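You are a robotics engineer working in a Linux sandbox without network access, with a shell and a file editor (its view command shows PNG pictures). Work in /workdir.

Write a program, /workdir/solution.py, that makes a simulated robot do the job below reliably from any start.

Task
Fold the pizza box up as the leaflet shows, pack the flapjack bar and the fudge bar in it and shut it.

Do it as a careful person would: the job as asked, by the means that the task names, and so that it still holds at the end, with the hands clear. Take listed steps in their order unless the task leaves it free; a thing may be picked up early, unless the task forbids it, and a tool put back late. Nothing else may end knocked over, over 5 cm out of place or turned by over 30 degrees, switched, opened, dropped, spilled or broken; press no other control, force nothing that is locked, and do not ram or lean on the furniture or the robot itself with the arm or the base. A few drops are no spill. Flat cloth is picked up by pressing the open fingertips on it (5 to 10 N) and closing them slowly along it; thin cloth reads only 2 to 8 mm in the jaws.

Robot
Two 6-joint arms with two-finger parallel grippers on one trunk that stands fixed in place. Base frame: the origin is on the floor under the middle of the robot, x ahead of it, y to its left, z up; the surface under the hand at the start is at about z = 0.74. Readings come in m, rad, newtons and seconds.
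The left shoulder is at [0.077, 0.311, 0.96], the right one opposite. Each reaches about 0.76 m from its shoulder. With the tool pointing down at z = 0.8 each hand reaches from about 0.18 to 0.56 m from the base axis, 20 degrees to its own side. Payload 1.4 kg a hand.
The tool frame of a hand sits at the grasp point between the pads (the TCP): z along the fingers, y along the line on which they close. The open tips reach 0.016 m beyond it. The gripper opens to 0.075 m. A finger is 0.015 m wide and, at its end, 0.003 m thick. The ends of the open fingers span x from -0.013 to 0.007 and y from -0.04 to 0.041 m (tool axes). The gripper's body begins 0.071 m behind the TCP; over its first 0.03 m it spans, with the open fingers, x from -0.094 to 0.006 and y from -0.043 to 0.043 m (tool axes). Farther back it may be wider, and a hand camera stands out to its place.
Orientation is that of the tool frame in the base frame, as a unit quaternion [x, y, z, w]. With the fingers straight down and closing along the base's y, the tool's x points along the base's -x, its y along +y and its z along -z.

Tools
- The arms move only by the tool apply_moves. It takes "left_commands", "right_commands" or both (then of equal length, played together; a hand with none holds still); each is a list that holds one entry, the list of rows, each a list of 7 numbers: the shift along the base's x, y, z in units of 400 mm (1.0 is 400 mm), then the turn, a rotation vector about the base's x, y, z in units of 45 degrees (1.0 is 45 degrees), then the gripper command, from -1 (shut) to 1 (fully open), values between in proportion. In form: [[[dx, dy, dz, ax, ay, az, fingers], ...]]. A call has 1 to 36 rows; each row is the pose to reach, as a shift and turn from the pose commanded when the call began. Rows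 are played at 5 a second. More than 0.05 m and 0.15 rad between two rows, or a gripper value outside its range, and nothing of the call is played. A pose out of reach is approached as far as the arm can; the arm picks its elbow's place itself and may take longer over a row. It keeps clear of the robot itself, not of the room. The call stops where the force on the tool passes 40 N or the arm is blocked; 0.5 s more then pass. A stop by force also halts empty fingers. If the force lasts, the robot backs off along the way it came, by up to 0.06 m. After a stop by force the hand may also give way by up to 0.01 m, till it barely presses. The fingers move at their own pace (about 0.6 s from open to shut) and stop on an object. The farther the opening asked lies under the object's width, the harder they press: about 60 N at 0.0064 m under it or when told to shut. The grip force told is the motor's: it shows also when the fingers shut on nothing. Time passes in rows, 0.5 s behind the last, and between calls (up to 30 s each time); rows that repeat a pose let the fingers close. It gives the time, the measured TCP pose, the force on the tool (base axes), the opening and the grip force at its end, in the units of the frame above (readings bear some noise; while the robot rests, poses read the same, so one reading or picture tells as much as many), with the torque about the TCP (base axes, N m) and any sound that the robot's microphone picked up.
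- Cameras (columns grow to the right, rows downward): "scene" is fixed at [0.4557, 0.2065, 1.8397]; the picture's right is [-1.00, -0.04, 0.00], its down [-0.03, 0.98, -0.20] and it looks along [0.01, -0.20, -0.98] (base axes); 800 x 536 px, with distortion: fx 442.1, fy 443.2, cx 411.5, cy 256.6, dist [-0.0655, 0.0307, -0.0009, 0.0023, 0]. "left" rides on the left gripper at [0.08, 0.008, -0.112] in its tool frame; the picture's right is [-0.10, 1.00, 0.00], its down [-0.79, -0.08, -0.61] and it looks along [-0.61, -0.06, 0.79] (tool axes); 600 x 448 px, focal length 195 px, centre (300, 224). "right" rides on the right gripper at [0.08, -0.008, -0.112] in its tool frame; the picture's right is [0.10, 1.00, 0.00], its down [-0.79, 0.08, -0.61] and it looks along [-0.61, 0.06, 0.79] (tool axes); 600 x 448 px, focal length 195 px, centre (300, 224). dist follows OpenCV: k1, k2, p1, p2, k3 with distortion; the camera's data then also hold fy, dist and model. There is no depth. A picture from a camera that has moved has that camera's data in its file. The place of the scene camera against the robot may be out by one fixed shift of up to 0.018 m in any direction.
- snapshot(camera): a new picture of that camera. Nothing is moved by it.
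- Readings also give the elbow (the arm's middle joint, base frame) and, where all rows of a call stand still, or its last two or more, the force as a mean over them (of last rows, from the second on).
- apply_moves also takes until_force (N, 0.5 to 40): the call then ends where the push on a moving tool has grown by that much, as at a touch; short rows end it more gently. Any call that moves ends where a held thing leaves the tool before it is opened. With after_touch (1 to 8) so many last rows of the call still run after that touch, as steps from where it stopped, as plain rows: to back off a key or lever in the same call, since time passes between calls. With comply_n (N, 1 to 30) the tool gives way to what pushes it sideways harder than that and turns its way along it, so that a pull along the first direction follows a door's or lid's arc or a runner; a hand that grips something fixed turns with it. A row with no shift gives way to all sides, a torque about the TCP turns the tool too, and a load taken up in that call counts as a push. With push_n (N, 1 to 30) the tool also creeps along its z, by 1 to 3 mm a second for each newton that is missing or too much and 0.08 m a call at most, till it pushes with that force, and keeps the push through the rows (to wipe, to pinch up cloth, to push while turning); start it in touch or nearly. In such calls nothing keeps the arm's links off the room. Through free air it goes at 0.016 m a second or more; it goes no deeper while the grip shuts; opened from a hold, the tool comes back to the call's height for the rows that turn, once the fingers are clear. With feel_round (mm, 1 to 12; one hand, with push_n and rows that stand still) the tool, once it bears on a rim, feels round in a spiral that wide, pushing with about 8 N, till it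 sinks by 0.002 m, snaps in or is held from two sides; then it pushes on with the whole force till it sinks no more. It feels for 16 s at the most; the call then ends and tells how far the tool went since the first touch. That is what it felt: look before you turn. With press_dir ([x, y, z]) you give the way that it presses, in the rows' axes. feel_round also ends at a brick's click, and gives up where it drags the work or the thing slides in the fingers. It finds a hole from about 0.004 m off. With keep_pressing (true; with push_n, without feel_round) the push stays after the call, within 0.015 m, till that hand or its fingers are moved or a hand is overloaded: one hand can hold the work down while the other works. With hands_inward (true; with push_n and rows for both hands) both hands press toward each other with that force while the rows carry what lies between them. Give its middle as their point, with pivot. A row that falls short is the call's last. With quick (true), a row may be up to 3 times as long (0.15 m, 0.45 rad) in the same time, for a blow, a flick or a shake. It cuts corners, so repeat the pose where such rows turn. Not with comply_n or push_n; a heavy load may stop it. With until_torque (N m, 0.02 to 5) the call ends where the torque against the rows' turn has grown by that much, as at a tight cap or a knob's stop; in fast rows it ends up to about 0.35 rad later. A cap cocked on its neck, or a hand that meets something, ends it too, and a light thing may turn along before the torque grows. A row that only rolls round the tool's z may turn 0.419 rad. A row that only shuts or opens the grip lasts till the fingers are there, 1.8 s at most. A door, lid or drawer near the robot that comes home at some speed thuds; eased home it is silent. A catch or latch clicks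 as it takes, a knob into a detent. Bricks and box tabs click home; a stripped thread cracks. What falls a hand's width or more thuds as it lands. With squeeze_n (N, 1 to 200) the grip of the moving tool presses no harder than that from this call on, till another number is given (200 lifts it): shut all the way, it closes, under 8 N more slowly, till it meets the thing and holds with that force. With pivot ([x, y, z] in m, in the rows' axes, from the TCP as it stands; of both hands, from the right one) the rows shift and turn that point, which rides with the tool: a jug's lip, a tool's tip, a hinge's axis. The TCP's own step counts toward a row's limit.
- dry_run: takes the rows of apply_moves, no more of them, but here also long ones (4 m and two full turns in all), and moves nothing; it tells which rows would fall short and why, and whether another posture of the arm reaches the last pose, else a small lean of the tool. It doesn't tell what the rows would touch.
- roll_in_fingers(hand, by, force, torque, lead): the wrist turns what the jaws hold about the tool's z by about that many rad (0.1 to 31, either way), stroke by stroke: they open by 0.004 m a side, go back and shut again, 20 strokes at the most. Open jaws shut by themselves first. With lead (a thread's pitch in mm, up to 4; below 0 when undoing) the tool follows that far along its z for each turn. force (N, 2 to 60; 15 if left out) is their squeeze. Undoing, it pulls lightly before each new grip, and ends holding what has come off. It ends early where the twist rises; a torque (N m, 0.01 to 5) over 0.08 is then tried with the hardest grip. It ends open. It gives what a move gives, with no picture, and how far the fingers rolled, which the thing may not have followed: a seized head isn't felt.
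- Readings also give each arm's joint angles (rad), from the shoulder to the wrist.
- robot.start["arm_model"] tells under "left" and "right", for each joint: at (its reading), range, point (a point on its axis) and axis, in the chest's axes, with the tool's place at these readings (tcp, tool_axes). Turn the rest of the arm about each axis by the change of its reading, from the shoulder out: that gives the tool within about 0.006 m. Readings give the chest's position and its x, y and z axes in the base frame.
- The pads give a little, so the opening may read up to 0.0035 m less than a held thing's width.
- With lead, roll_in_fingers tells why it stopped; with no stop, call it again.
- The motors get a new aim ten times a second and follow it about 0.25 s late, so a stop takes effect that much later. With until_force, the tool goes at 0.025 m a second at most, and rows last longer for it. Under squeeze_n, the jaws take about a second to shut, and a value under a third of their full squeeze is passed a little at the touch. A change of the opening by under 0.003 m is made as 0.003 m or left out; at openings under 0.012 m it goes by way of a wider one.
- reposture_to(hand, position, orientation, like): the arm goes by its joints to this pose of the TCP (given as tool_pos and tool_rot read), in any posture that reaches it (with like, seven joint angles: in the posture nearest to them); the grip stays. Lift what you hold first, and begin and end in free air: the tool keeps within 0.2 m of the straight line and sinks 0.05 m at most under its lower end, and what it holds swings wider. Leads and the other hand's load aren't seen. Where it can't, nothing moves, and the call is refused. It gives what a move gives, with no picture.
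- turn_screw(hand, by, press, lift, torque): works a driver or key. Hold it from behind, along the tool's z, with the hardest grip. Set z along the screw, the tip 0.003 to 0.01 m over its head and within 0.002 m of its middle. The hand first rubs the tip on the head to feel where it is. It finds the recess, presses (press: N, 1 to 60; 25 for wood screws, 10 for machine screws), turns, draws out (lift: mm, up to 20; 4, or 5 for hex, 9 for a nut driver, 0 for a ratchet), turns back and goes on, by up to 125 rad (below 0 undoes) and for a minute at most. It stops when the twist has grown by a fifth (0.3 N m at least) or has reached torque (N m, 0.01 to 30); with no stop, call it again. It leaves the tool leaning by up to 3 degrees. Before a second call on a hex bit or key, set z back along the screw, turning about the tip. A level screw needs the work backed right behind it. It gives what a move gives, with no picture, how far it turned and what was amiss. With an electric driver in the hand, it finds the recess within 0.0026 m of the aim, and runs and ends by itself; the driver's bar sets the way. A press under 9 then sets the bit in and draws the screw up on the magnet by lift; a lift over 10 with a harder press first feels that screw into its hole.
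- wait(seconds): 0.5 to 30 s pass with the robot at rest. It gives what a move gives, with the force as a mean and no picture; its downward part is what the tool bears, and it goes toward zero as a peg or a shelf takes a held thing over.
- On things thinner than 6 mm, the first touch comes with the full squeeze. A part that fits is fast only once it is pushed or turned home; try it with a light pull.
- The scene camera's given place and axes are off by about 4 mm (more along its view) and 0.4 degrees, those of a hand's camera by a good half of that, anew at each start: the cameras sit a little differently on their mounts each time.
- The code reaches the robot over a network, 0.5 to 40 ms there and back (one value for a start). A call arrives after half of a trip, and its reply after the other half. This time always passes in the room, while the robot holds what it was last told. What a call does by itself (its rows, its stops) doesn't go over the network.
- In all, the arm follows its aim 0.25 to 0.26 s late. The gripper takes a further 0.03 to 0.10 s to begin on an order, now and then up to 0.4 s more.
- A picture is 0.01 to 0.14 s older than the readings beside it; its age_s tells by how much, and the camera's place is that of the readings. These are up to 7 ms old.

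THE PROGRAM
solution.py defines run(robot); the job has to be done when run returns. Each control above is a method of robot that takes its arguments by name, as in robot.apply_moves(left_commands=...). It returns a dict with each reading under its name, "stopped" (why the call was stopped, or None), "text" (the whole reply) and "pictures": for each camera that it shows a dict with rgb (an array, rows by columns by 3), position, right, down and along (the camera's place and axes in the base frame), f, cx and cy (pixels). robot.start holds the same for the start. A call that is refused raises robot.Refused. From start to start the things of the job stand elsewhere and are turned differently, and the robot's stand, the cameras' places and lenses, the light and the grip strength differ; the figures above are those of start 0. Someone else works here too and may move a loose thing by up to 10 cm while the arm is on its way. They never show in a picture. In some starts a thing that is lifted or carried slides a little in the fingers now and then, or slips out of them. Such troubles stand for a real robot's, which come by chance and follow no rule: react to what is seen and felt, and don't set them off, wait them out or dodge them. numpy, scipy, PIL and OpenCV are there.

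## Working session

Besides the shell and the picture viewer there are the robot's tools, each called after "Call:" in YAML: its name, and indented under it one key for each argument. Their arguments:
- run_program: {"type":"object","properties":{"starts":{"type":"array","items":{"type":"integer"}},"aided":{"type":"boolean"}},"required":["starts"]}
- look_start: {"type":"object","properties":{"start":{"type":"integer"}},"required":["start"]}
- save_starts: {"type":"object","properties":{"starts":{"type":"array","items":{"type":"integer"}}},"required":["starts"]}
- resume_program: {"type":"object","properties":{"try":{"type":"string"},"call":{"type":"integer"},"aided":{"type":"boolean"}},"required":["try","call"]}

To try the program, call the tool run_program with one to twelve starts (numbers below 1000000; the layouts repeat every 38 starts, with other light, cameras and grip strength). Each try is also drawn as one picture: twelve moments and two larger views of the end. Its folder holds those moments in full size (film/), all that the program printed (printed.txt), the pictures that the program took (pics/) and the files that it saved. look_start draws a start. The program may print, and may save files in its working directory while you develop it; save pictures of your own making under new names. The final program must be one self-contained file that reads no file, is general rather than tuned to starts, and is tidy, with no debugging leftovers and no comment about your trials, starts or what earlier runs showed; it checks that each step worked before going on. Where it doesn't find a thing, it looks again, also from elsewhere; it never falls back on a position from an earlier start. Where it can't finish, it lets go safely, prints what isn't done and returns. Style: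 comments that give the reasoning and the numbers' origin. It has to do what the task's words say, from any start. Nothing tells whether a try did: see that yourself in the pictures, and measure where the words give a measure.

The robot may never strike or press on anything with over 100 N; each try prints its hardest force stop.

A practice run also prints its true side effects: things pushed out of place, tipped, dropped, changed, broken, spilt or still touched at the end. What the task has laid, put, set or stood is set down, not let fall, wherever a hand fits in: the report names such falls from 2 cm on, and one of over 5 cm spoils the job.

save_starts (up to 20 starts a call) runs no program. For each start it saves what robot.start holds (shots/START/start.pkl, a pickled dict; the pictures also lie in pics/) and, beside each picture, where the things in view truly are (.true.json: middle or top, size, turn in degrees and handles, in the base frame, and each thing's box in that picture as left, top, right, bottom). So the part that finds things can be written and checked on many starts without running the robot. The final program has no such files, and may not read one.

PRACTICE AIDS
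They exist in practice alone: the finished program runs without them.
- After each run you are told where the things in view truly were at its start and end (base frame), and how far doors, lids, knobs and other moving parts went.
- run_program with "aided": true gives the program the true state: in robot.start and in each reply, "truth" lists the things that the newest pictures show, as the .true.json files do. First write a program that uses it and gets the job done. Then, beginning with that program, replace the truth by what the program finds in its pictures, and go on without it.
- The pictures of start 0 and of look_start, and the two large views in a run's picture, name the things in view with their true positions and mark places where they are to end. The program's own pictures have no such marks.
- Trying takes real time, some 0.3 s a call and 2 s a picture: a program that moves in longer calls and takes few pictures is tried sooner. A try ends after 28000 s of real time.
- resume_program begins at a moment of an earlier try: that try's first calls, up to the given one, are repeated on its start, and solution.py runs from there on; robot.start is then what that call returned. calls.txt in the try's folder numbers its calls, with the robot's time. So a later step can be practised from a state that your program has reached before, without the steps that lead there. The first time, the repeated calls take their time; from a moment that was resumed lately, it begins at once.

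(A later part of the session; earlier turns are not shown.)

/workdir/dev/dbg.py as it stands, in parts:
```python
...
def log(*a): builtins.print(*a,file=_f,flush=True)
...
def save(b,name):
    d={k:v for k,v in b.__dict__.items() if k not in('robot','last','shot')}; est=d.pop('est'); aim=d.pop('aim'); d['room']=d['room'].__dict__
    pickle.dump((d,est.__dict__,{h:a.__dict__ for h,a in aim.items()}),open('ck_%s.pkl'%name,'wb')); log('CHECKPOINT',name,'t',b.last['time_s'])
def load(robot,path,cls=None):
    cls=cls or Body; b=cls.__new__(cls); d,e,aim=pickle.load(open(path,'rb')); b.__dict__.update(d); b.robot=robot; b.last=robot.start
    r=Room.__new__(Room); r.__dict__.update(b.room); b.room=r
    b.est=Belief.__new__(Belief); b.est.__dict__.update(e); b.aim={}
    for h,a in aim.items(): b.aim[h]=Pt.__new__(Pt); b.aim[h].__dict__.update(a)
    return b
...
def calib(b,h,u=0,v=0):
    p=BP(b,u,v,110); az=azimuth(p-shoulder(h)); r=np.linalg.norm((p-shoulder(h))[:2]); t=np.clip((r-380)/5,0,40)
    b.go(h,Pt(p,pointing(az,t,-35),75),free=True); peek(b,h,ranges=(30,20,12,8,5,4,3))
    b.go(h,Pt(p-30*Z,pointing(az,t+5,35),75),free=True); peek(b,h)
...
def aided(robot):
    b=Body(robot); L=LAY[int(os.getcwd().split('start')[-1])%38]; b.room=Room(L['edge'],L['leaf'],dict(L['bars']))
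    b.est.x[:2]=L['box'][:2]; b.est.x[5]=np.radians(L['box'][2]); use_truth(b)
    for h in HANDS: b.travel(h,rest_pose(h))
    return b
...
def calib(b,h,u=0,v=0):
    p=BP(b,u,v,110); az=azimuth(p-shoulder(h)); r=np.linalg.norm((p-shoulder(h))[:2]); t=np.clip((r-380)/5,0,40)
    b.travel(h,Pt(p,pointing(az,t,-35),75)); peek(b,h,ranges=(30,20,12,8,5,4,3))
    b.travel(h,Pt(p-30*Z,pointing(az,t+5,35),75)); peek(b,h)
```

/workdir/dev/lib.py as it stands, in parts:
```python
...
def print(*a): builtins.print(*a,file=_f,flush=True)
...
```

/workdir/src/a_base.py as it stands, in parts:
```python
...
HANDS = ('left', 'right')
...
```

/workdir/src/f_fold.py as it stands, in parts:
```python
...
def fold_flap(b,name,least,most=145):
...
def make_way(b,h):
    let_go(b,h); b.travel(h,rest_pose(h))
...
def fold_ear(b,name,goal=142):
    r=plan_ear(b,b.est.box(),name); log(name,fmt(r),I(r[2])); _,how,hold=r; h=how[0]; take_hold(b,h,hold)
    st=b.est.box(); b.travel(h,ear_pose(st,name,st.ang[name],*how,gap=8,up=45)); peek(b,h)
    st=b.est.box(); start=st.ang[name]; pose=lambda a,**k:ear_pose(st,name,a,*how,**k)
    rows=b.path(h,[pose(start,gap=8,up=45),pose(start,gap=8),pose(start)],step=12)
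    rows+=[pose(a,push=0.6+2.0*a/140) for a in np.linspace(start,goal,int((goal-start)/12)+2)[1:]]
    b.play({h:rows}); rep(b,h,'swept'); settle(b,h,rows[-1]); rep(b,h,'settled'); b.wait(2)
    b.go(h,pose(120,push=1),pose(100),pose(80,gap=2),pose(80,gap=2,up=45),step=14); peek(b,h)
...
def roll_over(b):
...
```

```bash
cd /workdir; cat src/f_fold.py; cat dev/dbg.py dev/e.py dev/mk.sh dev/show.sh dev/off.py
```

```text
KEEP,GIVE=0.65,12.
# flap: the crease it turns about, its length, where along the crease the fingers may go
FLAPS={'side+':('side+',53.,(-70,70)),'side-':('side-',53.,(-70,70)),'wing+':('wing+',45.3,(-285,-208)),'wing-':('wing-',45.3,(-285,-208)),
       'flap':('flap',44.9,(-52,52)),'inner':('top',59.2,(-24,24)),'front':('front',59.,(-60,60))}
def crease_frame(st,name,along=0):
    """A point of the crease, and the direction across it, away from the parent panel."""
    parent,p,d,_=PANELS[name]; R,t=st.frames()[parent]; d=np.array([*d,0.]); p=np.array([*p,0.])+abs(d[[1,0,2]])*along
    return t+R@p,R@d
def with_angles(st,angles):
    st=st.copy(); st.ang.update(angles); return st
def bent(name,angle): return {'top':angle/2,'inner':angle/2} if name=='inner' else {name:angle}
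def bend(st,name): return st.ang['top']+st.ang['inner'] if name=='inner' else st.ang[name]
def arc(r,degrees): return r*heading(degrees)[:2]
class Jaws:
    """A hand whose jaws close across a level crease. Places are (out from the crease, up from the card's middle); lean > 0 tips the hand the way the flap folds."""
    def __init__(s,st,crease,h,sign,along,pitch):
        s.h,s.sign=h,sign; s.p,out=crease_frame(st,crease,along); s.out=unit(out*[1,1,0]); s.axis=cross(s.out,Z); s.p[2]=TABLE+THICK/2
        y=s.out*sign; s.R=rot(y,pitch)@np.array([cross(y,-Z),y,-Z]).T; s.tip=TIP-X*10*ramp(s.R[2,0],-0.1,0.1)
    def pose(s,which,place,lean,w,f=(0,0),grip=None):
        """which: -1 puts the inner fingertip at the place, 1 the outer one, 0 the point between them."""
        return Pt(s.p+s.out*place[0]+Z*place[1],rot(s.axis,lean)@s.R,w,s.tip+Y*which*s.sign*w/2,s.out*f[0]+Z*f[1],grip)
    def pin(s,d,lean,w,press=0,grip=None,up=0): return s.pose(-1,(-d,THICK/2+up),lean,w,(0,-press),grip)
    def place(s,p): return np.array([(p-s.p)@s.out,p[2]-s.p[2]])
def rate(b,h,keys,others=(None,)):
    m=np.inf
    for pt,card,touch in keys:
        for other in others:
            m=min(m,b.spare(h,pt,card,touch,other))
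            if m<-15: return m
    return min(m,12)+0.1*min(m,40)
# ---------------------------------------------------------------- folding a flap with one hand
MOST_LEAN=46.
def pinch_steps(L,d,start,goal,lean0=0.):
    """(flap angle, lean of the hand, opening) while one fingertip pins the card d inside the crease and the other carries the flap's edge round."""
    out=[]; A=np.array([-d,THICK/2]); lean=lean0
    for th in np.r_[np.arange(start,goal,1.),goal]:
        E=arc(L,th)-A; psi,far=azimuth(E),np.linalg.norm(E)
        if not out: overlap=far*np.sin(np.radians(psi-lean0))
        stuck=psi-np.degrees(np.arcsin(min(overlap/far,1)))
        lean=max(lean,min(max(min(stuck,lean+1) if th-lean<58 else lean0,th-78 if th>78 else lean0),MOST_LEAN))
        if lean>=MOST_LEAN and th-lean<40: out.append((th,lean,out[-1][2])); break
        w=max(far*np.cos(np.radians(psi-lean))+THICK/2*abs(np.sin(np.radians(th-lean))),0)
        if th>90+lean: w=(d*np.sin(np.radians(th))+THICK)/np.sin(np.radians(th-lean))
        out.append((th,lean,w))
    return np.array(out)
def plan_pinch(b,st,name,draws=100):
    crease,L,span=FLAPS[name]; now=bend(st,name); touch=(name,crease,PANELS[crease][0])+('top','inner')*(name=='front')
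    cards=[Card(with_angles(st,bent(name,a))) for a in(now,max(now,60),145)]
    def score(h,sign,along,pitch):
        J=Jaws(st,crease,h,sign,along,pitch); d=OPEN-5-L
        keys=[(J.pin(d,MOST_LEAN,58),cards[1],touch),(J.pin(d,-4,OPEN),cards[0],touch),(J.pin(20,0,OPEN,up=70),cards[0],touch)]
        if name!='front': keys.append((J.pin(L-17,MOST_LEAN,15),cards[2],touch))
        return rate(b,h,keys)-0.12*abs(pitch)-abs(along-np.mean(span))*0.02+min(b.room.on_table(J.p-J.out*15)-10,0)
    return search(score,list(HANDS),[1,-1],span,(-40,40),draws=draws)
def pinch_pass(b,name,how,goal,press,squeeze,hold=0):
    crease,L,_=FLAPS[name]; st=b.est.box(); J=Jaws(st,crease,*how); h=J.h; now=bend(st,name)+5*(name=='front')
    lean0=-4*(1-ramp(now,6,14)); d=min(OPEN-5-L*np.cos(np.radians(now)),L-17 if goal<152 else L-10); S=pinch_steps(L,d,now,goal,lean0); w0=min(S[0,2]+14,OPEN)
    high=L*np.sin(np.radians(now))+12+52*(name=='front'); above=J.pin(d,lean0,w0,up=high)
    if np.linalg.norm(b.aim[h].point(above.at)-above.point())>60: b.travel(h,J.pin(d,lean0,w0,up=high+20))
    b.go(h,above,step=15,free=True,squeeze_n=200)
    off=(above.point()-b.here(h).point(above.at))*[1,1,0]
    rows=b.path(h,[J.pin(d,lean0,w0,up=4).but(off*0.7),J.pin(d,lean0,w0,press)],step=12); rows+=rows[-1:]
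    rows+=between(rows[-1],J.pin(d,lean0,S[0,2],press,S[0,2]-25),2.7); rows+=rows[-1:]*3
    t=np.r_[0,np.cumsum(np.maximum(abs(np.diff(S[:,1]))/6,abs(np.diff(S[:,2]))/4))+1e-6]
    for k in np.linspace(0,t[-1],int(t[-1])+2)[1:]:
        th,lean,w=(np.interp(k,t,S[:,i]) for i in range(3)); rows.append(J.pin(d,lean,w,press,max(w-25+17*ramp(th,100,135),0)))
    b.play({h:rows},again=2,carry_on=S[-1,0]>100,squeeze_n=squeeze); rep(b,h,'d%.0f %s'%(d,I(S[-1])))
    if hold: b.wait(hold)
    b.go(h,J.pin(d,lean,OPEN,press*0.5),J.pin(d,lean*0.6,OPEN,3),J.pin(d,0,OPEN,up=max(high,L*np.sin(np.radians(min(KEEP*(S[-1,0]-GIVE),90)))+14+50*(name=='front'))),step=15,spin=8,squeeze_n=200)
def fold_flap(b,name,least,most=145):
    r=plan_pinch(b,b.est.box(),name); log(name,fmt(r)); how=r[1]; h=how[0]
    b.travel(h,Jaws(b.est.box(),FLAPS[name][0],*how).pin(15,0,OPEN,up=30+55*(name=='front'))); peek(b,h)
    for k in range(8):
        now=bend(b.est.box(),name)
        if now>least: return
        if now<3 and name!='front': pinch_pass(b,name,how,50,22,12)
        elif now<20: pinch_pass(b,name,how,66,20,10,hold=1+2*(name=='front'))
        else: pinch_pass(b,name,how,most,21,12,hold=3)
        peek(b,h)
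# ---------------------------------------------------------------- holding the card down
HOLD=18.
def leaning(h,p,tilt,side,roll):
    az=azimuth(p-shoulder(h)); return rot(heading(az),side)@pointing(az,tilt,roll)
def hold_pose(st,h,u,v,tilt,side,roll,up=0,press=0):
    p=st.c+st.R@[u,v,THICK]; R=leaning(h,p,tilt,side,roll)
    return Pt(p+Z*up,R,0,TIP-X*10*ramp(R[2,0],-0.1,0.1),-Z*press)
def plan_hold(b,st,h,span,cards,others,draws=120,first=None):
    def score(u,v,*lean):
        pt=hold_pose(st,h,u,v,*lean); keys=[(pt,c,('base','back','lid','front')) for c in cards]
        m=rate(b,h,keys[:1],others)
        if m>-15: m=min(m,rate(b,h,keys[1:]+[(pt.but(Z*65),cards[0],())]))
        return m-0.06*np.hypot(*lean[:2])-0.01*abs(lean[2])+min(b.room.on_table(pt.point())-20,0)
    if first is not None and score(*first)>4: return score(*first),first
    return search(score,span,(-65,65),(-15,50),(-40,40),(-100,100),draws=draws)
def hold_down(b,h,how):
    if b.holding.get(h)==how: return
    let_go(b,h); st=b.est.box(); b.travel(h,hold_pose(st,h,*how,up=65))
    down=hold_pose(st,h,*how,press=HOLD); b.go(h,hold_pose(st,h,*how,up=6),down,down,step=14,again=1); b.holding[h]=how; rep(b,h,'hold')
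def let_go(b,h):
    if b.holding.pop(h,None) is not None: pt=b.aim[h].but(f=(0,0,0)); b.go(h,pt,pt.but(Z*65),step=20)
def make_way(b,h):
    let_go(b,h); b.travel(h,rest_pose(h))
def with_holder(b,st,plan,span,draws=120):
    """The better of the two ways to share the work between the hands: (score, working hand's arguments, holding hand's)."""
    best=(-np.inf,None,None)
    for h in HANDS:
        score,how,keys=plan(h)
        if score>max(best[0],-15):
            held=plan_hold(b,st,OTHER[h],span,[k[1] for k in keys[::2]],[b.balls(h,k[0]) for k in keys],draws,b.holding.get(OTHER[h]))
            best=max(best,(min(score,held[0]+3),how,held[1]),key=lambda f:f[0])
        elif score>best[0]: best=(score,how,None)
    return best
def take_hold(b,h,hold):
    if b.holding.get(OTHER[h])!=hold: make_way(b,h)
    hold_down(b,OTHER[h],hold)
def settle(b,h,pt,times=2,most=18):
    """Push on until the soft arm has really got to the pose."""
    shift=np.zeros(3)
    for _ in range(times):
        shift+=pt.point()-b.here(h).point(pt.at); shift*=min(1,most/np.linalg.norm(shift)); b.play({h:[pt.but(shift)]*2})
    return shift
# ---------------------------------------------------------------- the ears
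EAR_ARM=38.
def ear_pose(st,name,angle,h,tilt,side,roll,twist,gap=0,up=0,push=0):
    """The shut fingers against the outer face of an ear, some 20 mm below its top."""
    su,sv=(1 if name[0]=='f' else -1),(1 if name[-1]=='+' else -1)
    corner=st.c+st.R@[88.2*su,86.6*sv,0]; R=rot(Z,-su*sv*twist*(angle-70))@leaning(h,corner,tilt,side,roll)
    F,t=with_angles(st,{name:angle}).frames()[name]; n=unit(F[:,2]*[1,1,0]); p=t+F@[(88.2+EAR_ARM)*su,134*sv,0]
    neck=np.array([-8.,0,16-min(21/max(-R[2,2],0.5),30)]); reach=max(11,n@R@(TIP-X*5-neck)+4)
    return Pt(p-n*(reach+THICK/2+gap)+Z*up,R,0,neck,n*push)
def plan_ear(b,st,name,draws=100):
    touch=(name,'side'+name[-1]); start=st.ang[name]; cards=[Card(with_angles(st,{name:a})) for a in(start,70,140)]
    def keys(*how): return [(ear_pose(st,name,start,*how,gap=7),cards[0],touch),(ear_pose(st,name,70,*how),cards[1],touch),(ear_pose(st,name,140,*how),cards[2],touch),(ear_pose(st,name,start,*how,gap=7,up=45),cards[0],())]
    def plan(h):
        score,how=search(lambda *x:rate(b,h,keys(h,*x))-0.1*np.hypot(*x[:2])-0.01*abs(x[2]),(-15,45),(-30,30),(-100,100),(0,0.01),draws=draws)
        return score,[h]+how,keys(h,*how)
    return with_holder(b,st,plan,(-300,70) if name[0]=='f' else (-70,130),draws)
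def fold_ear(b,name,goal=142):
    r=plan_ear(b,b.est.box(),name); log(name,fmt(r),I(r[2])); _,how,hold=r; h=how[0]; take_hold(b,h,hold)
    st=b.est.box(); b.travel(h,ear_pose(st,name,st.ang[name],*how,gap=8,up=45)); peek(b,h)
    st=b.est.box(); start=st.ang[name]; pose=lambda a,**k:ear_pose(st,name,a,*how,**k)
    rows=b.path(h,[pose(start,gap=8,up=45),pose(start,gap=8),pose(start)],step=12)
    rows+=[pose(a,push=0.6+2.0*a/140) for a in np.linspace(start,goal,int((goal-start)/12)+2)[1:]]
    b.play({h:rows}); rep(b,h,'swept'); settle(b,h,rows[-1]); rep(b,h,'settled'); b.wait(2)
    b.go(h,pose(120,push=1),pose(100),pose(80,gap=2),pose(80,gap=2,up=45),step=14); peek(b,h)
# ---------------------------------------------------------------- the front wall
ROLL_LEAN=36.
def roll_poses(J,start):
    """The outer finger ploughs the wall upright; then the inner one, from above, turns the inner wall down against it."""
    lift=[]
    for a in np.r_[np.arange(start,91,9.),92]:
        lean=-np.interp(a,[30,70],[24,ROLL_LEAN]); over=np.interp(a,[50,90],[19,12])
        tip=arc(53,a)+arc(1.3,a-90)-arc(over,max(a,90+lean)); f=arc(np.interp(a,[start,92],[2,7]),max(a,90+lean)+90)
        lift.append(J.pose(1,tip,lean,OPEN,f))
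    down=[]
    for a in np.arange(160,271,10.):
        lean=-np.interp(a,[160,270],[ROLL_LEAN,0]); tip=arc(53,90)+arc(6.9,45+a/2)+arc(np.interp(a,[160,270],[38,28]),a)+arc(1.3,a-90)
        w=(1.3-tip[0])/np.cos(np.radians(lean)); z=tip[1]+w*np.sin(np.radians(lean))
        down.append(J.pose(1,(1.3,z),lean,w,(-np.interp(z,[26,43],[9,7]),-np.interp(a,[160,200,270],[0,3,1])),w-np.interp(a,[200,270],[0,5])))
    return lift,down
def plan_roll(b,st,draws=100):
    touch=('front','top','inner','fear+','fear-'); cards=[Card(with_angles(st,a)) for a in({},{'front':90},{'front':90,'top':90,'inner':90})]
    def keys(*how):
        J=Jaws(st,'front',*how); first=J.pose(1,arc(40,st.ang['front']-10),-24,OPEN)
        return [(J.pose(1,(1.3,42),-ROLL_LEAN,OPEN),cards[1],touch),(first,cards[0],touch),(J.pose(1,(1.3,9),0,10),cards[2],touch),(J.pose(1,(60,75),-10,OPEN),cards[0],touch)]
    def plan(h):
        score,how=search(lambda *x:rate(b,h,keys(h,*x))-0.1*abs(x[2])-0.04*abs(x[1]),[1,-1],(-45,45),(-40,40),draws=draws)
        return score,[h]+how,keys(h,*how)
    return with_holder(b,st,plan,(-75,0),draws)
def roll_over(b):
    r=plan_roll(b,b.est.box()); log('roll',fmt(r),I(r[2])); _,how,hold=r; h=how[0]; take_hold(b,h,hold)
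    J=Jaws(b.est.box(),'front',*how); b.travel(h,J.pose(1,(66,95),-10,OPEN)); peek(b,h)
    st=b.est.box(); J=Jaws(st,'front',*how); a=st.ang['front']; lift,down=roll_poses(J,a); x,z=J.place(lift[0].point())
    rows=b.path(h,[J.pose(1,(arc(59,a)[0]+9,arc(53,a)[1]+8),-10,OPEN),J.pose(1,(x+9,z),-24,OPEN)],step=12)
    b.play({h:rows}); rep(b,h,'under')
    b.go(h,*lift,step=9); rep(b,h,'up'); peek(b,h)
    b.go(h,*down[:5],step=6,squeeze_n=15); rep(b,h,'half'); peek(b,h)
    b.go(h,*down[5:],down[-1],step=6); rep(b,h,'down'); peek(b,h)
    b.go(h,J.pose(1,(1.3,26),0,18,(-6,0)),J.pose(1,(1.3,9),0,18,(-6,0)),J.pose(1,(1.3,9),0,10,(-3,0),0),J.pose(1,(1.3,9),0,10,(-3,0),0),step=6,squeeze_n=40); rep(b,h,'squeeze'); b.wait(1.5); rep(b,h)
    b.go(h,J.pose(0,(-3,9),0,30),J.pose(0,(-3,80),0,30),step=14,squeeze_n=200); peek(b,h)
import pickle,builtins,os,time
np.set_printoptions(suppress=True,linewidth=200,precision=1)
_f=open('out.txt','w')
def log(*a): builtins.print(*a,file=_f,flush=True)
def I(v): return ','.join('%.0f'%x for x in np.ravel(v)).replace('-0','0')
def I1(v): return ','.join('%.1f'%x for x in np.ravel(v))
def tdict(r): return {t['name'].replace('pizza box ',''):t for t in r.get('truth',[])}
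def tang(r):
    T=tdict(r); return {n:T[m]['now'] for n,m in TRUE.items() if m in T}
def truth_state(r):
    T=tdict(r)
    if 'pizza box' not in T: return None
    c=np.array(T['pizza box']['centre'])*1000; a=T['pizza box']['yaw']-90
    st=State([c[0],c[1],740],rot(Z,a),tang(r)); st.tilt=T['pizza box']['tilt']
    A=[];Bq=[]
    for n in('front','back','side+','side-'):
        if TRUE[n] in T: A.append([*PANELS[n][1],0]); Bq.append(np.array(T[TRUE[n]]['pivot'])*1000)
    if len(A)>=3 and st.tilt<1:
        A=np.array(A+[[0,0,0]]);Bq=np.array(Bq+[c]); a=A[:,0]+1j*A[:,1]; b=Bq[:,0]+1j*Bq[:,1]
        th=np.angle(((b-b.mean())*np.conj(a-a.mean())).sum()); cc=b.mean()-a.mean()*np.exp(1j*th)
        st.c[:2]=cc.real,cc.imag; st.R=turn([0,0,th])
    return st
_was={}
def tstr(r):
    st=truth_state(r); out=[]
    for k,v in tang(r).items():
        if abs(v-_was.get(k,0))>=1.5: out.append('%s=%.0f'%(k,v)); _was[k]=v
    if st:
        B=np.r_[st.c[:2],azimuth(st.R[:,0])]
        if (abs(B-_was.get('B',0))>[4,4,2]).any(): out.append('B'+I(B)); _was['B']=B
        if st.tilt: out.append('TILT%s'%st.tilt)
    return ' '.join(out)
def rep(b,h,tag='',at=None):
    st=b.est.box(); me=b.here(h); aim=b.aim[h]; at=aim.at if at is None else at
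    loc=lambda p:(p-st.c)@st.R
    log(tag,h[0],I(loc(me.point(at))),'err',I(loc(me.point(at))-loc(aim.point(at))),'F',I(np.array(b.last[h+'_force'])@st.R),'w%.0f/%.0f'%(b.width(h),b.last[h+'_finger_force']),'|',tstr(b.last))
def draw(st,vw,sc=1):
    im=cv2.resize(vw.pic['rgb'][...,::-1],None,fx=sc,fy=sc); A=measure(st,vw,st.frames(),3)
    if A is None: return im
    E,q,n,idx,sil,ppm,d,good=A
    for qq,s,g in zip(q,sil,good): cv2.circle(im,tuple(int(x) for x in (qq+0.5)*sc),1,((255,0,0) if s else (255,255,0)) if g else (0,0,255),-1)
    return im
_STD=('stops so far','stopped in row','time_s','left_','right_','chest','right joints','left joints')
def _note(s):
    s.calls=getattr(s,'calls',0)+1
    x=[l for l in s.last['text'].split('\n') if not l.startswith(_STD)]
    if x or s.last['stopped']: log('   !!',(s.last['stopped'] or '')[11:75],[l[:140] for l in x])
Body.note=_note
_cnt=[0]
def use_truth(b,r=None,sd=0.5):
    st=truth_state(r or b.last)
    if st is None: return
    for i,v,d in((0,st.c[0],sd),(1,st.c[1],sd),(5,np.radians(azimuth(st.R[:,0])),sd/100)): b.est.put(i,v,d)
    for n,a in tang(r or b.last).items(): b.est.expect(n,a,0.3)
def peek(b,name,tag='',truth=True,ranges=(20,14,9,6,4,3)):
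    vw=b.look(name)
    if truth: use_truth(b,b.shot)
    ok=b.est.see(vw,ranges); _cnt[0]+=1
    im=draw(b.est.box(),vw); cv2.putText(im,tag,(150,16),0,0.55,(0,255,255),1)
    cv2.imwrite('v%02d_%s.jpg'%(_cnt[0],name),im); log('  v%d'%_cnt[0],'' if ok else 'FAIL',tstr(b.shot))
    return vw
def save(b,name):
    d={k:v for k,v in b.__dict__.items() if k not in('robot','last','shot')}; est=d.pop('est'); aim=d.pop('aim'); d['room']=d['room'].__dict__
    pickle.dump((d,est.__dict__,{h:a.__dict__ for h,a in aim.items()}),open('ck_%s.pkl'%name,'wb')); log('CHECKPOINT',name,'t',b.last['time_s'])
def load(robot,path,cls=None):
    cls=cls or Body; b=cls.__new__(cls); d,e,aim=pickle.load(open(path,'rb')); b.__dict__.update(d); b.robot=robot; b.last=robot.start
    r=Room.__new__(Room); r.__dict__.update(b.room); b.room=r
    b.est=Belief.__new__(Belief); b.est.__dict__.update(e); b.aim={}
    for h,a in aim.items(): b.aim[h]=Pt.__new__(Pt); b.aim[h].__dict__.update(a)
    return b
def BP(b,u,v,z=0): st=b.est.box(); return st.c+st.R@[u,v,z]
def axes(h,p,z,y,sign=0):
    z=unit(z); y=unit(y-z*(y@z)); best=None
    for s in ((1,-1) if not sign else (sign,)):
        R=np.array([cross(s*y,z),s*y,z]).T; m=abs(inverse(h,p,R)[5])
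        if best is None or m<best[0]: best=(m,R,s)
    return best[1],best[2]
def lean(d,deg): return -Z*np.cos(np.radians(deg))+unit(d)*np.sin(np.radians(deg))
def calib(b,h,u=0,v=0):
    p=BP(b,u,v,110); az=azimuth(p-shoulder(h)); r=np.linalg.norm((p-shoulder(h))[:2]); t=np.clip((r-380)/5,0,40)
    b.go(h,Pt(p,pointing(az,t,-35),75),free=True); peek(b,h,ranges=(30,20,12,8,5,4,3))
    b.go(h,Pt(p-30*Z,pointing(az,t+5,35),75),free=True); peek(b,h)
def away(b,h):
    p=b.aim[h].point(); q=shoulder(h)+heading(SIDE[h]*0)*260; q[2]=930
    b.go(h,b.aim[h].but(Z*max(0,860-p[2]),f=(0,0,0)),Pt(q,pointing(0),b.aim[h].w),free=True)
LAY=pickle.load(open('/workdir/dev/layouts.pkl','rb')); LAY[14]['edge']=(0,175); LAY[29]['edge']=(-45,172); LAY[34]['edge']=(-45,122); LAY[27]['edge']=(-45,125)
def aided(robot):
    b=Body(robot); L=LAY[int(os.getcwd().split('start')[-1])%38]; b.room=Room(L['edge'],L['leaf'],dict(L['bars']))
    b.est.x[:2]=L['box'][:2]; b.est.x[5]=np.radians(L['box'][2]); use_truth(b)
    for h in HANDS: b.travel(h,rest_pose(h))
    return b
def fmt(r): return '%.0f:'%r[0]+','.join(x[0] if isinstance(x,str) else '%.0f'%x for x in r[1])
def calib(b,h,u=0,v=0):
    p=BP(b,u,v,110); az=azimuth(p-shoulder(h)); r=np.linalg.norm((p-shoulder(h))[:2]); t=np.clip((r-380)/5,0,40)
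    b.travel(h,Pt(p,pointing(az,t,-35),75)); peek(b,h,ranges=(30,20,12,8,5,4,3))
    b.travel(h,Pt(p-30*Z,pointing(az,t+5,35),75)); peek(b,h)
def run(robot):
    b=aided(robot); calib(b,'right'); t=time.time()
    for name in('side-','side+'):
        r=plan_pinch(b,name,hands=['right']); log(name,fmt(r)); now=0
        for k in range(6):
            P=Pinch(b.est.box(),name,*r[1])
            if k==0: b.travel(P.h,P.pose(15,0,OPEN,up=30)); peek(b,P.h)
            if now<3: pinch_pass(b,P,now,42,22,12)
            elif now<20: pinch_pass(b,P,now,64,19,10,hold=1)
            else: pinch_pass(b,P,now,145,21,12,hold=3)
            peek(b,P.h); now=b.est.box().ang[name]
            if now>78: break
    log(time.time()-t); save(b,'a')
cd /workdir; cat src/[a-y]_*.py dev/dbg.py dev/e.py > solution.py; python3 -c "import ast;ast.parse(open('solution.py').read())"
# show.sh [cols scale pattern]: log and pictures of the newest run
cd /workdir; d=$(ls -dt runs/* | head -1); cat $d/out.txt; tail -5 $d/printed.txt | cut -c1-300; f=$(ls $d/v*.jpg 2>/dev/null | tail -n ${3:-6}); [ -n "$f" ] && python3 dev/tile.py view/a.jpg ${1:-3} ${2:-0.8} $f
import pickle,glob,json,sys,time
exec(''.join(open(f).read() for f in sorted(glob.glob('/workdir/src/[a-y]_*.py'))))
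np.set_printoptions(suppress=True,linewidth=200,precision=1)
I=lambda v:','.join('%.0f'%x for x in np.ravel(v))
LAY=pickle.load(open('/workdir/dev/layouts.pkl','rb')); LAY[14]['edge']=(0,175); LAY[29]['edge']=(-45,172); LAY[34]['edge']=(-45,122); LAY[27]['edge']=(-45,125)
class R0: pass
def body(k):
    r=R0(); r.start=pickle.load(open(f'/workdir/shots/{k}/start.pkl','rb')); b=Body(r); L=LAY[k]; b.room=Room(L['edge'],L['leaf'],dict(L['bars']))
    b.est.x[:2]=L['box'][:2]; b.est.x[5]=np.radians(L['box'][2]); b.aim={h:rest_pose(h) for h in HANDS}; return b
def fmt(r): return '%.0f:'%r[0]+','.join(x[0] if isinstance(x,str) else '%.0f'%x for x in r[1])
```

```bash
cd /workdir; cat src/c_see.py src/c_tour.py; python3 -c "
import pickle,numpy as np
L=pickle.load(open('dev/layouts.pkl','rb'))
for k,v in L.items(): print(k,np.round(v['box']).astype(int),np.round(v['edge']).astype(int),np.round(v['leaf']).astype(int),{n:np.round(b).astype(int).tolist() for n,b in v['bars'].items()})
"
```

```text
ANC=np.zeros((len(NAMES),len(HINGES)))
for _i,_n in enumerate(NAMES):
    while PANELS[_n][0]: ANC[_i,HINGES.index(_n)]=1; _n=PANELS[_n][0]
def bil(im,q):
    return cv2.remap(im,q[...,0].astype(np.float32),q[...,1].astype(np.float32),cv2.INTER_LINEAR,borderMode=cv2.BORDER_REPLICATE)
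class View:
    def __init__(s,pic,hue=25.):
        s.pic=pic; p,s.R=cam_of(pic); s.p=p*1000
        im=cv2.GaussianBlur(pic['rgb'].astype(np.float32),(0,0),0.7)+4
        a=np.log(im[...,0]/im[...,1]); b=np.log(im[...,1]/im[...,2])
        s.h,s.sat,s.val=np.degrees(np.arctan2(a,b)),np.hypot(a,b),im.max(-1); s.sethue(hue)
        s.lum=np.log(im[...,:2].mean(-1)+6)
    def sethue(s,hue):
        s.hue=hue; d=s.h-hue
        s.card=(ramp(d,-34,-10)*ramp(-d,-27,-13)*ramp(s.sat,0.14,0.28)*ramp(s.val,45,80)).astype(np.float32)
        s.grey=(1-ramp(s.sat,0.12,0.2)*ramp(s.val,45,75)).astype(np.float32)
    def px(s,P): return pix(s.pic,(P-s.p)@s.R)
    def inside(s,q,m=2):
        H,W=s.card.shape; return (q[...,0]>m)&(q[...,0]<W-1-m)&(q[...,1]>m)&(q[...,1]<H-1-m)
class State:
    def __init__(s,c,R,ang=None): s.c=np.array(c,float); s.R=np.array(R); s.ang={n:0. for n in HINGES}; s.ang.update(ang or {})
    def copy(s): return State(s.c,s.R,s.ang)
    def frames(s): return {n:(s.R@R,s.c+s.R@t) for n,(R,t) in frames(s.ang).items()}
def outline(st,vw,F=None):
    "edge samples that show in this view"
    F=F or st.frames(); idx=SAMP[:,0].astype(int)
    Rs=np.array([F[n][0] for n in NAMES])[idx]; ts=np.array([F[n][1] for n in NAMES])[idx]
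    P=ts+Rs[:,:,0]*SAMP[:,1:2]+Rs[:,:,1]*SAMP[:,2:3]; Tn=Rs[:,:,0]*SAMP[:,3:4]+Rs[:,:,1]*SAMP[:,4:5]
    N=Rs[:,:,2]; O=np.cross(Tn,N); D=P-vw.p; dist=np.linalg.norm(D,axis=1)
    M=np.cross(Tn,D); M/=np.linalg.norm(M,axis=1)[:,None]+1e-9; M*=np.where((M*O).sum(1)<0,-1,1)[:,None]
    ok=(D@vw.R[:,2]>0.25*dist)&vw.inside(vw.px(P))
    P,Tn,N,O,D,dist,M,idx=(x[ok] for x in(P,Tn,N,O,D,dist,M,idx))
    H=hits(F,vw.p,D-0.6*O); H[idx,np.arange(len(idx))]=np.inf
    ok=H.min(0)>1-4/dist
    E=P+N*np.sign((N*M).sum(1))[:,None]*THICK/2
    gap=np.maximum(3.5,3*dist/vw.pic['f'])
    Hb=hits(F,vw.p,E+M*gap[:,None]-vw.p); behind=Hb.min(0); bi=Hb.argmin(0)
    Nb=np.array([F[n][0][:,2] for n in NAMES])[bi]
    sil=~np.isfinite(behind)
    ok&=sil|(abs((Nb*N).sum(1))<0.9)|((behind-1)*dist>25)
    E,Tn,M,idx,sil=(x[ok] for x in(E,Tn,M,idx,sil))
    q=vw.px(E); t=vw.px(E+Tn*0.5)-q; tl=np.linalg.norm(t,axis=1); t/=tl[:,None]+1e-9
    n=np.c_[t[:,1],-t[:,0]]; n*=np.sign(((vw.px(E+M*0.5)-q)*n).sum(1))[:,None]
    return E,q,t,n,idx,sil,tl*2
def _ridges(step=6.):
    out=[]
    def add(panel,a,b,flat):
        a,b=np.array(a,float),np.array(b,float); L=np.linalg.norm(b-a); k=max(1,int(L/step))
        for s in (np.arange(k)+0.5)/k: out.append((NAMES.index(panel),*(a+(b-a)*s),*((b-a)/L),flat))
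    for s,n in((1,'+'),(-1,'-')):
        add('base',(85.6,32*s),(85.6,62*s),('front',))
        add('base',(-85,86.6*s),(85,86.6*s),('side'+n,)); add('lid',(-305,82*s),(-155,82*s),('wing'+n,))
        add('front',(95,88.3*s),(142,88.3*s),('front','side'+n,'fear'+n)); add('back',(-95,88.3*s),(-142,88.3*s),('back','side'+n,'bear'+n))
        add('side'+n,(88.2,92*s),(88.2,134*s),('fear'+n,)); add('side'+n,(-88.2,92*s),(-88.2,134*s),('bear'+n,))
    add('base',(-91.6,-82),(-91.6,82),('back',)); add('back',(-144.6,-78),(-144.6,78),('lid',)); add('lid',(-317.6,-73),(-317.6,73),('flap',))
    return np.array([o[:5] for o in out]),np.array([[n in o[5] for n in HINGES] for o in out])
RIDGE,RFLAT=_ridges()
def creases(st,vw,F):
    ok=~(RFLAT&(abs(np.array([st.ang[n] for n in HINGES]))>8)).any(1); S=RIDGE[ok]; idx=S[:,0].astype(int)
    Rs=np.array([F[n][0] for n in NAMES])[idx]; ts=np.array([F[n][1] for n in NAMES])[idx]
    P=ts+Rs[:,:,0]*S[:,1:2]+Rs[:,:,1]*S[:,2:3]+Rs[:,:,2]*THICK/2; Tn=Rs[:,:,0]*S[:,3:4]+Rs[:,:,1]*S[:,4:5]
    D=P-vw.p; dist=np.linalg.norm(D,axis=1)
    ok=(D@vw.R[:,2]>0.25*dist)&vw.inside(vw.px(P))&(-(D*Rs[:,:,2]).sum(1)>0.3*dist)&(dist<1.6*vw.pic['f'])
    ok[ok]=hits(F,vw.p,D[ok]).min(0)>0.999
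    P,Tn,idx=P[ok],Tn[ok],idx[ok]
    q=vw.px(P); t=vw.px(P+Tn*0.5)-q; tl=np.linalg.norm(t,axis=1); t/=tl[:,None]+1e-9
    return P,q,t,np.c_[t[:,1],-t[:,0]],idx,np.zeros(len(q),bool),tl*2
def match_crease(vw,q,t,n,rng):
    s=np.arange(-rng-5,rng+6.); Q=q[:,None,None]+n[:,None,None]*s[None,:,None,None]+t[:,None,None]*np.arange(-4,5,2.)[None,None,:,None]
    Q=Q.reshape(len(q),-1,2); get=lambda im:bil(im,Q).reshape(len(q),len(s),5).mean(2)
    C,L=get(vw.card),get(vw.lum); sh=lambda A,k:A[:,5+k:A.shape[1]-5+k]
    mid=(sh(L,-1)+2*sh(L,0)+sh(L,1))/4; a,b=(sh(L,-5)+sh(L,-4))/2-mid,(sh(L,5)+sh(L,4))/2-mid
    r=(a+b)/2*np.minimum(sh(C,-5),sh(C,5)); ss=s[5:-5]
    k=np.clip(r.argmax(1),1,len(ss)-2); i=np.arange(len(q)); both=np.minimum(a,b)[i,k]
    a,b,c=r[i,k-1],r[i,k],r[i,k+1]; den=a-2*b+c
    d=ss[k]+np.clip(np.where(den<-1e-6,0.5*(a-c)/np.minimum(den,-1e-6),0),-1,1)
    return d,(b>0.035)&(both>0.02)&(b>=a)&(b>=c)&vw.inside(q+n*d[:,None],6)
def measure(st,vw,F,rng):
    E,q,t,n,idx,sil,ppm=outline(st,vw,F)
    if len(q)<3: return None
    A=[E,q,n,idx,sil,ppm,*match(vw,q,t,n,sil,rng)]
    if rng<=12:
        E,q,t,n,idx,sil,ppm=creases(st,vw,F)
        if len(q): A=[np.concatenate(x) for x in zip(A,[E,q,n,idx,sil,ppm,*match_crease(vw,q,t,n,rng)])]
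    return A
def match(vw,q,t,n,sil,rng):
    s=np.arange(-rng-3,rng+4.); Q=q[:,None,None]+n[:,None,None]*s[None,:,None,None]+t[:,None,None]*np.array([-1.5,0,1.5])[None,None,:,None]
    Q=Q.reshape(len(q),-1,2); get=lambda im:bil(im,Q).reshape(len(q),len(s),3).mean(2)
    C,L,G=get(vw.card),get(vw.lum),get(vw.grey)
    sh=lambda A,k:A[:,3+k:A.shape[1]-3+k]
    step=(sh(C,-3)+2*sh(C,-2)+3*sh(C,-1)-3*sh(C,1)-2*sh(C,2)-sh(C,3))/6
    step*=1-np.maximum(sh(G,2),sh(G,3))*0.9
    inner=np.minimum(abs(sh(L,-2)+2*sh(L,-1)-2*sh(L,1)-sh(L,2))/3/0.15,3)**0.5*np.minimum(sh(C,-3),sh(C,3))*0.6
    r=np.where(sil[:,None],step,inner); ss=s[3:-3]
    k=np.clip((r*np.exp(-0.25*(ss/rng)**2)).argmax(1),1,len(ss)-2); i=np.arange(len(q))
    a,b,c=r[i,k-1],r[i,k],r[i,k+1]; den=a-2*b+c
    d=ss[k]+np.clip(np.where(den<-1e-6,0.5*(a-c)/np.minimum(den,-1e-6),0),-1,1)
    good=(b>np.where(sil,0.4,0.35))&vw.inside(q+n*d[:,None],4)&(b>=a)&(b>=c)
    return d,good
NB=6+len(HINGES)
def box_state(y): return State(y[:3],turn(y[3:6]),dict(zip(HINGES,np.degrees(y[6:NB]))))
def box_from(y): return State(y[:3],turn([y[3],y[4],0])@turn([0,0,y[5]]),dict(zip(HINGES,np.degrees(y[6:NB]))))
def fit(vw,y0,C,p0,R0,pivot,ranges,start=None):
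    """y: box place, tilt and yaw, creases, camera shift and turn about the pivot; prior y0, C"""
    y=y0.copy() if start is None else start.copy(); L=np.linalg.cholesky(C+np.eye(len(y))*1e-12); A=np.eye(len(y)); share=count=miss=0
    for rng in ranges:
        st=box_from(y); dR=turn(y[NB+3:]); vw.R=dR@R0; vw.p=pivot+y[NB:NB+3]+dR@(p0-pivot)
        F=st.frames(); M=measure(st,vw,F,rng)
        if M is None: break
        E,q,n,idx,sil,ppm,d,good=M; seen=bil(vw.grey,(q+n*2)[None])[0]<0.5
        count=int((good&(abs(d)<1.5)).sum()); share=(good&(abs(d)<1.5)&sil).sum()/max((sil&seen).sum(),1)
        miss=int((sil&seen&~(good&(abs(d)<2))).sum())
        vw.hit=np.bincount(idx[good&(abs(d)<2)],minlength=len(NAMES)); vw.all=np.bincount(idx[seen],minlength=len(NAMES))
        if good.sum()<8: break
        E,q,n,idx,sil,d,ppm=(x[good] for x in(E,q,n,idx,sil,d,ppm))
        ax=np.array([F[k][0]@cross([*PANELS[k][2],0],Z) for k in HINGES]); pv=np.array([F[k][1]+F[k][0]@[*PANELS[k][1],0] for k in HINGES])
        g=np.stack([((vw.px(E+e*0.2)-q)*n).sum(1)*5 for e in np.eye(3)],1)
        J=np.c_[g,np.cross(E-st.c,g),(np.cross(ax[None],E[:,None]-pv[None])*g[:,None]).sum(2)*ANC[idx],-g,-np.cross(E-pivot-y[NB:NB+3],g)]@L
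        w=np.where(sil,1,0.4)*np.clip(ppm*5/6,0.1,1)/(1.5**2+(0.7*np.linalg.norm(g,axis=1))**2)*min(1,6/rng)
        x0=np.linalg.solve(L,y-y0); x=np.zeros(len(y))
        for c in (1.0,0.7,0.5,0.4):
            ww=w/(1+((d-J@x)/max(c*rng,1.2))**2)**2; A=J.T@(J*ww[:,None])+np.eye(len(y))
            x=np.linalg.solve(A,J.T@(ww*d)-x0)
        y=y+L@x
    dR=turn(y[NB+3:]); vw.R=dR@R0; vw.p=pivot+y[NB:NB+3]+dR@(p0-pivot)
    vw.count,vw.share=count,share; vw.score=count-0.5*miss-0.7*np.sum(np.linalg.solve(L,y-y0)**2)
    return y,L@np.linalg.inv(A)@L.T
# ---------------------------------------------------------------- finding things in the scene picture
CELL = 4.0
MAP_X, MAP_Y = np.arange(-100, 1000, CELL), np.arange(-800, 600, CELL)
BAR = np.array([110.0, 48.0, 17.0])
SHEET = np.array([420.0, 135.0, 265.0])


def band(vw, hue, half, sat):
    """How surely each pixel has this hue (degrees, in View's sense) and at least this saturation."""
    return (ramp(-abs(wrap(vw.h - hue)), -half - 6, -half + 6) * ramp(vw.sat, 0.7 * sat, 1.2 * sat) * ramp(vw.val, 35, 60)).astype(np.float32)


def colours(vw):
    return {'table': band(vw, vw.hue - 58, 32, 0.16), 'floor': band(vw, vw.hue + 34, 15, 0.33) * (1 - ramp(vw.sat, 0.8, 1.0)).astype(np.float32),
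            'flapjack': band(vw, 82, 14, 0.85), 'fudge': band(vw, -130, 22, 0.38),
            'white': ((1 - ramp(vw.sat, 0.13, 0.2)) * ramp(vw.val, 105, 140)).astype(np.float32)}


def lookup(vw, image, P):
    """The image's values at points of the room; 0 outside the picture."""
    flat = P.reshape(-1, P.shape[-2], 3)
    q = vw.px(flat)
    return (bil(image, q) * (vw.inside(q) & ((flat - vw.p) @ vw.R[:, 2] > 30))).reshape(P.shape[:-1]).astype(np.float32)


def from_above(vw, image, z=TABLE):
    x, y = np.meshgrid(MAP_X, MAP_Y, indexing='ij')
    return lookup(vw, image, np.stack([x, y, 0 * x + z], -1))


def stencil(polygons, yaw, half):
    out = np.zeros((2 * half + 1, 2 * half + 1), np.uint8)
    for P in polygons:
        q = (np.asarray(P) @ rot(Z, yaw)[:2, :2].T / CELL + half)[:, ::-1]
        cv2.fillPoly(out, [np.round(q * 16).astype(np.int32)], 1, shift=4)
    return out.astype(np.float32)


def best_place(score_at, yaws):
    best = (-np.inf,)
    for yaw in yaws:
        s = score_at(yaw)
        i, j = np.unravel_index(s.argmax(), s.shape)
        best = max(best, (float(s[i, j]), MAP_X[i], MAP_Y[j], float(yaw)))
    return best


def correlate(image, kernel):
    return cv2.filter2D(image, -1, kernel, borderType=cv2.BORDER_CONSTANT)


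def find_blank(vw):
    """Share of the flat blank that shows, and its place and heading: card inside the outline, none around it."""
    C = colours(vw)
    card, bare = from_above(vw, vw.card), from_above(vw, np.maximum(C['table'], C['floor']))

    def score(yaw):
        inner = stencil(POLY, yaw, 100)
        rim = cv2.dilate(inner, np.ones((9, 9), np.uint8)) - inner
        return (correlate(card - 2 * bare, inner) - correlate(card, rim)) / inner.sum()

    rough = best_place(score, np.arange(0, 360, 8))
    return best_place(score, rough[3] + np.arange(-6, 7, 1.5))


def rectangle(a, b):
    return [[(a / 2, b / 2), (-a / 2, b / 2), (-a / 2, -b / 2), (a / 2, -b / 2)]]


def find_bar(vw, name):
    """A bar shows as a frame of its own colour round a white label."""
    C = colours(vw)
    own, white = (from_above(vw, C[k], TABLE + 13) for k in (name, 'white'))

    def score(yaw):
        label, whole, wider = (stencil(rectangle(BAR[0] + a, BAR[1] + b), yaw, 20) for a, b in ((-26, -18), (0, 0), (30, 30)))
        frame = whole - label
        return np.minimum(correlate(own, (2 * frame - label - 0.7 * (wider - whole)) / frame.sum()) / 2,
                          correlate(white, label / label.sum()) + 0.5)

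    rough = best_place(score, np.arange(0, 180, 10))
    return best_place(score, rough[3] + np.arange(-8, 9, 2))


def find_edge(vw):
    """The table's near edge as (heading of its inward normal, distance from the origin): table beyond, floor before."""
    C = colours(vw)
    table, floor = from_above(vw, C['table']), from_above(vw, C['floor'])
    x, y = np.meshgrid(MAP_X, MAP_Y, indexing='ij')
    near = (np.hypot(x - 300, y) < 600)
    best = (-np.inf,)
    for az in np.arange(-90, 90, 0.5):
        n = heading(az)
        k = ((x * n[0] + y * n[1])[near] / 2 + 500).astype(int)
        a, b = (np.convolve(np.bincount(k, m[near], 1100), np.ones(20))[:1100] for m in (table, floor))
        s = np.minimum(a[20:] - a[:-20], 2 * (b[:-20] - b[20:]))
        best = max(best, (float(s.max()), float(az), (s.argmax() + 1 - 500) * 2.0))
    return best


def find_leaflet(vw):
    """Middle of the sheet's foot and the heading in which it leans back: white within its outline, none outside."""
    C = colours(vw)
    image = cv2.GaussianBlur(C['white'] - C['table'] - 0.3 * vw.card, (0, 0), 1.0)
    a, b = np.linspace(-0.47, 0.47, 14), np.linspace(0.04, 0.96, 8)

    def outline_points(m):
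        s, t = m / SHEET[0], m / 297
        return np.r_[np.c_[a, 0 * a - t], np.c_[0 * b + 0.5 + s, b], np.c_[0 * b - 0.5 - s, b]]

    def score(poses, m):
        def at(ab):
            back = np.c_[np.cos(np.radians(poses[:, 2])), np.sin(np.radians(poses[:, 2]))][:, None]
            xy = poses[:, None, :2] + back * ab[:, 1:] * SHEET[1] + back[..., ::-1] * [-1, 1] * ab[:, :1] * SHEET[0]
            return lookup(vw, image, np.dstack([xy, 0 * xy[..., 0] + TABLE + ab[:, 1] * SHEET[2]]))
        return (at(outline_points(-m)) - at(outline_points(m))).mean(1) + 0.5 * at(outline_points(-60)).mean(1)

    def grid(*ranges):
        return np.stack(np.meshgrid(*ranges), -1).reshape(-1, 3)

    poses = grid(np.arange(250, 900, 25.), np.arange(-650, 400, 25.), np.arange(-100, 60, 8.))
    found = []
    for pose in poses[np.argsort(-score(poses, 25))[:12]]:
        for step, m in ((6, 12), (2, 5)):
            r = np.arange(-3, 4.) * step
            near = pose + grid(r, r, r / 4)
            s = score(near, m)
            pose = near[s.argmax()]
        found.append((float(s.max()), *pose))
    return max(found)
0 [ 442 -146   53] [-46 168] [ 523 -356  -50] {'flapjack': [533, 101, 121], 'fudge': [609, 224, 173]}
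1 [ 388 -151   66] [  0 222] [ 721 -183    2] {'flapjack': [337, 70, -144], 'fudge': [563, 134, 123]}
2 [393 -17  41] [-45 178] [ 599 -305  -57] {'flapjack': [594, 215, -124], 'fudge': [683, 70, 73]}
3 [ 504 -237   59] [-45 226] [ 649 -363  -38] {'flapjack': [592, 110, -95], 'fudge': [674, 19, -139]}
4 [464 -81  22] [-46 176] [ 580 -279  -48] {'flapjack': [650, 298, -121], 'fudge': [669, 141, -150]}
5 [ 483 -130   52] [  0 270] [ 732 -241    0] {'flapjack': [450, 160, -120], 'fudge': [621, 150, 104]}
6 [ 507 -208  119] [  0 274] [ 763 -121  -10] {'flapjack': [420, 98, 2], 'fudge': [494, 229, -23]}
8 [ 397 -204   50] [-44 232] [ 492 -444  -56] {'flapjack': [618, -24, 30], 'fudge': [673, 123, -129]}
9 [ 403 -129   26] [-45 172] [ 647 -292  -53] {'flapjack': [570, 179, 94], 'fudge': [670, 77, 99]}
10 [351 -53  70] [-46 130] [ 530 -327  -34] {'flapjack': [584, 187, -2], 'fudge': [717, 48, -7]}
11 [ 389 -167   40] [-45 178] [ 516 -325  -52] {'flapjack': [502, 139, -36], 'fudge': [599, 2, -126]}
12 [ 374 -202   47] [-45 214] [ 439 -491  -32] {'flapjack': [540, -28, 136], 'fudge': [672, -162, -21]}
13 [ 351 -205   51] [-45 120] [ 441 -335  -42] {'flapjack': [459, 143, -34], 'fudge': [693, 10, -80]}
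14 [ 317 -191  110] [ -88 -542] [ 576 -171    6] {'flapjack': [477, 87, -7], 'fudge': [516, 217, 120]}
15 [ 424 -205    8] [-44 222] [ 613 -398  -48] {'flapjack': [591, 108, -151], 'fudge': [470, 36, -6]}
16 [ 387 -144   68] [  0 210] [ 679 -142   -8] {'flapjack': [295, 195, 30], 'fudge': [592, 143, 103]}
17 [ 506 -183   76] [  0 278] [ 716 -248  -14] {'flapjack': [348, 101, -95], 'fudge': [582, 195, 95]}
18 [ 367 -144   20] [-45 120] [ 526 -256  -40] {'flapjack': [492, 161, -122], 'fudge': [583, 69, -179]}
19 [361 -73  37] [-46 118] [ 528 -229  -55] {'flapjack': [603, 250, -25], 'fudge': [697, 121, 144]}
20 [ 354 -170   83] [  1 180] [ 682 -155   -4] {'flapjack': [369, 93, 178], 'fudge': [511, 202, 54]}
21 [404 -72  34] [-45 178] [ 611 -308  -51] {'flapjack': [610, 226, -43], 'fudge': [703, 18, -155]}
22 [ 326 -121   46] [-44 122] [ 431 -361  -48] {'flapjack': [581, -79, 174], 'fudge': [506, 96, -142]}
23 [ 352 -190   28] [-45 122] [ 549 -317  -40] {'flapjack': [534, 136, -25], 'fudge': [595, -25, 1]}
24 [ 280 -162   15] [-45 122] [ 605 -312  -44] {'flapjack': [496, 137, 18], 'fudge': [640, -6, -104]}
25 [ 379 -199   39] [-45 178] [ 566 -331  -46] {'flapjack': [485, 147, 31], 'fudge': [565, 117, -134]}
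26 [ 404 -175   85] [  0 280] [ 698 -163    4] {'flapjack': [431, 183, 121], 'fudge': [575, 191, 79]}
27 [403 -56  55] [-49 142] [ 637 -238  -31] {'flapjack': [604, 123, 158], 'fudge': [723, 187, 107]}
28 [ 397 -239   55] [-45 226] [ 494 -447  -48] {'flapjack': [535, 74, 81], 'fudge': [677, -158, 107]}
29 [ 406 -162   63] [-63 -88] [ 475 -395  -42] {'flapjack': [417, 118, -122], 'fudge': [642, 1, -149]}
30 [ 334 -205   25] [-44 118] [ 387 -382  -51] {'flapjack': [423, 124, 145], 'fudge': [568, 81, 155]}
31 [ 436 -156   19] [-46 224] [ 579 -394  -25] {'flapjack': [579, 79, -151], 'fudge': [662, -33, -43]}
32 [ 399 -108   14] [-45 164] [ 601 -241  -32] {'flapjack': [511, 172, 45], 'fudge': [670, 117, -12]}
33 [ 396 -158   26] [-45 122] [ 584 -225  -48] {'flapjack': [558, 104, -144], 'fudge': [660, 70, -165]}
34 [ 268 -172   61] [-40 136] [ 509 -348  -42] {'flapjack': [586, 119, -119], 'fudge': [607, -99, 18]}
35 [ 505 -211   78] [  0 324] [ 742 -329    9] {'flapjack': [442, 86, -58], 'fudge': [543, 187, -178]}
36 [ 255 -121   42] [-44 132] [ 475 -322  -54] {'flapjack': [485, 116, -30], 'fudge': [537, -71, 82]}
37 [ 470 -183   53] [  0 280] [ 765 -129    9] {'flapjack': [440, 118, -70], 'fudge': [584, 145, 30]}
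```

View /workdir/start0/pics/000_scene.png

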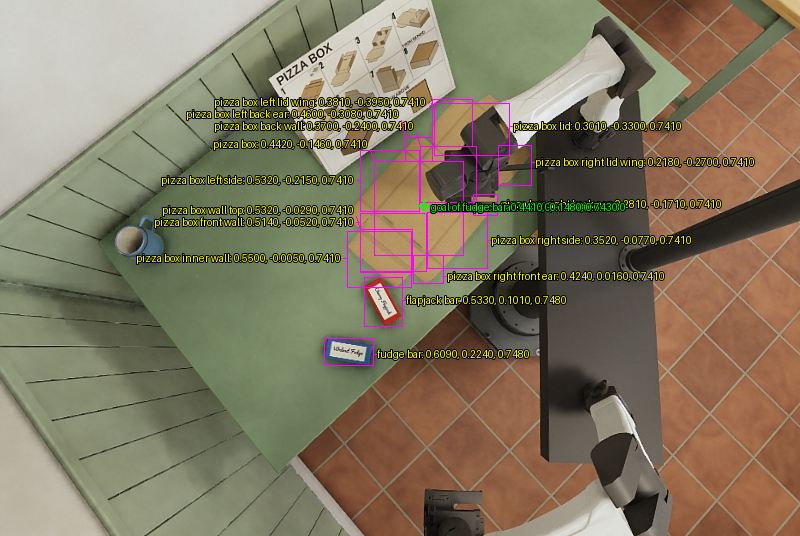

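```bash
cd /workdir; cat > dev/e.py <<'E'
def flap(b,name,least,most=145):
    fold_flap(b,name,least,most)
def run(robot):
    b=aided(robot); t=time.time()
    for h in HANDS: calib(b,h,u=60*(h=='left')); make_way(b,h)
    for name in('side-','side+'): fold_flap(b,name,74)
    save(b,'sides'); log(b.calls)
    fold_flap(b,'inner',70)
    save(b,'inner'); log(b.calls)
    for n in('fear-','fear+','bear-','bear+'): fold_ear(b,n)
    save(b,'ears'); log(b.calls)
    for h in HANDS: make_way(b,h)
    fold_flap(b,'front',25)
    save(b,'front'); log(b.calls)
    roll_over(b)
    save(b,'roll'); log(b.calls)
E
sh dev/mk.sh
```

```text
(no output)
```

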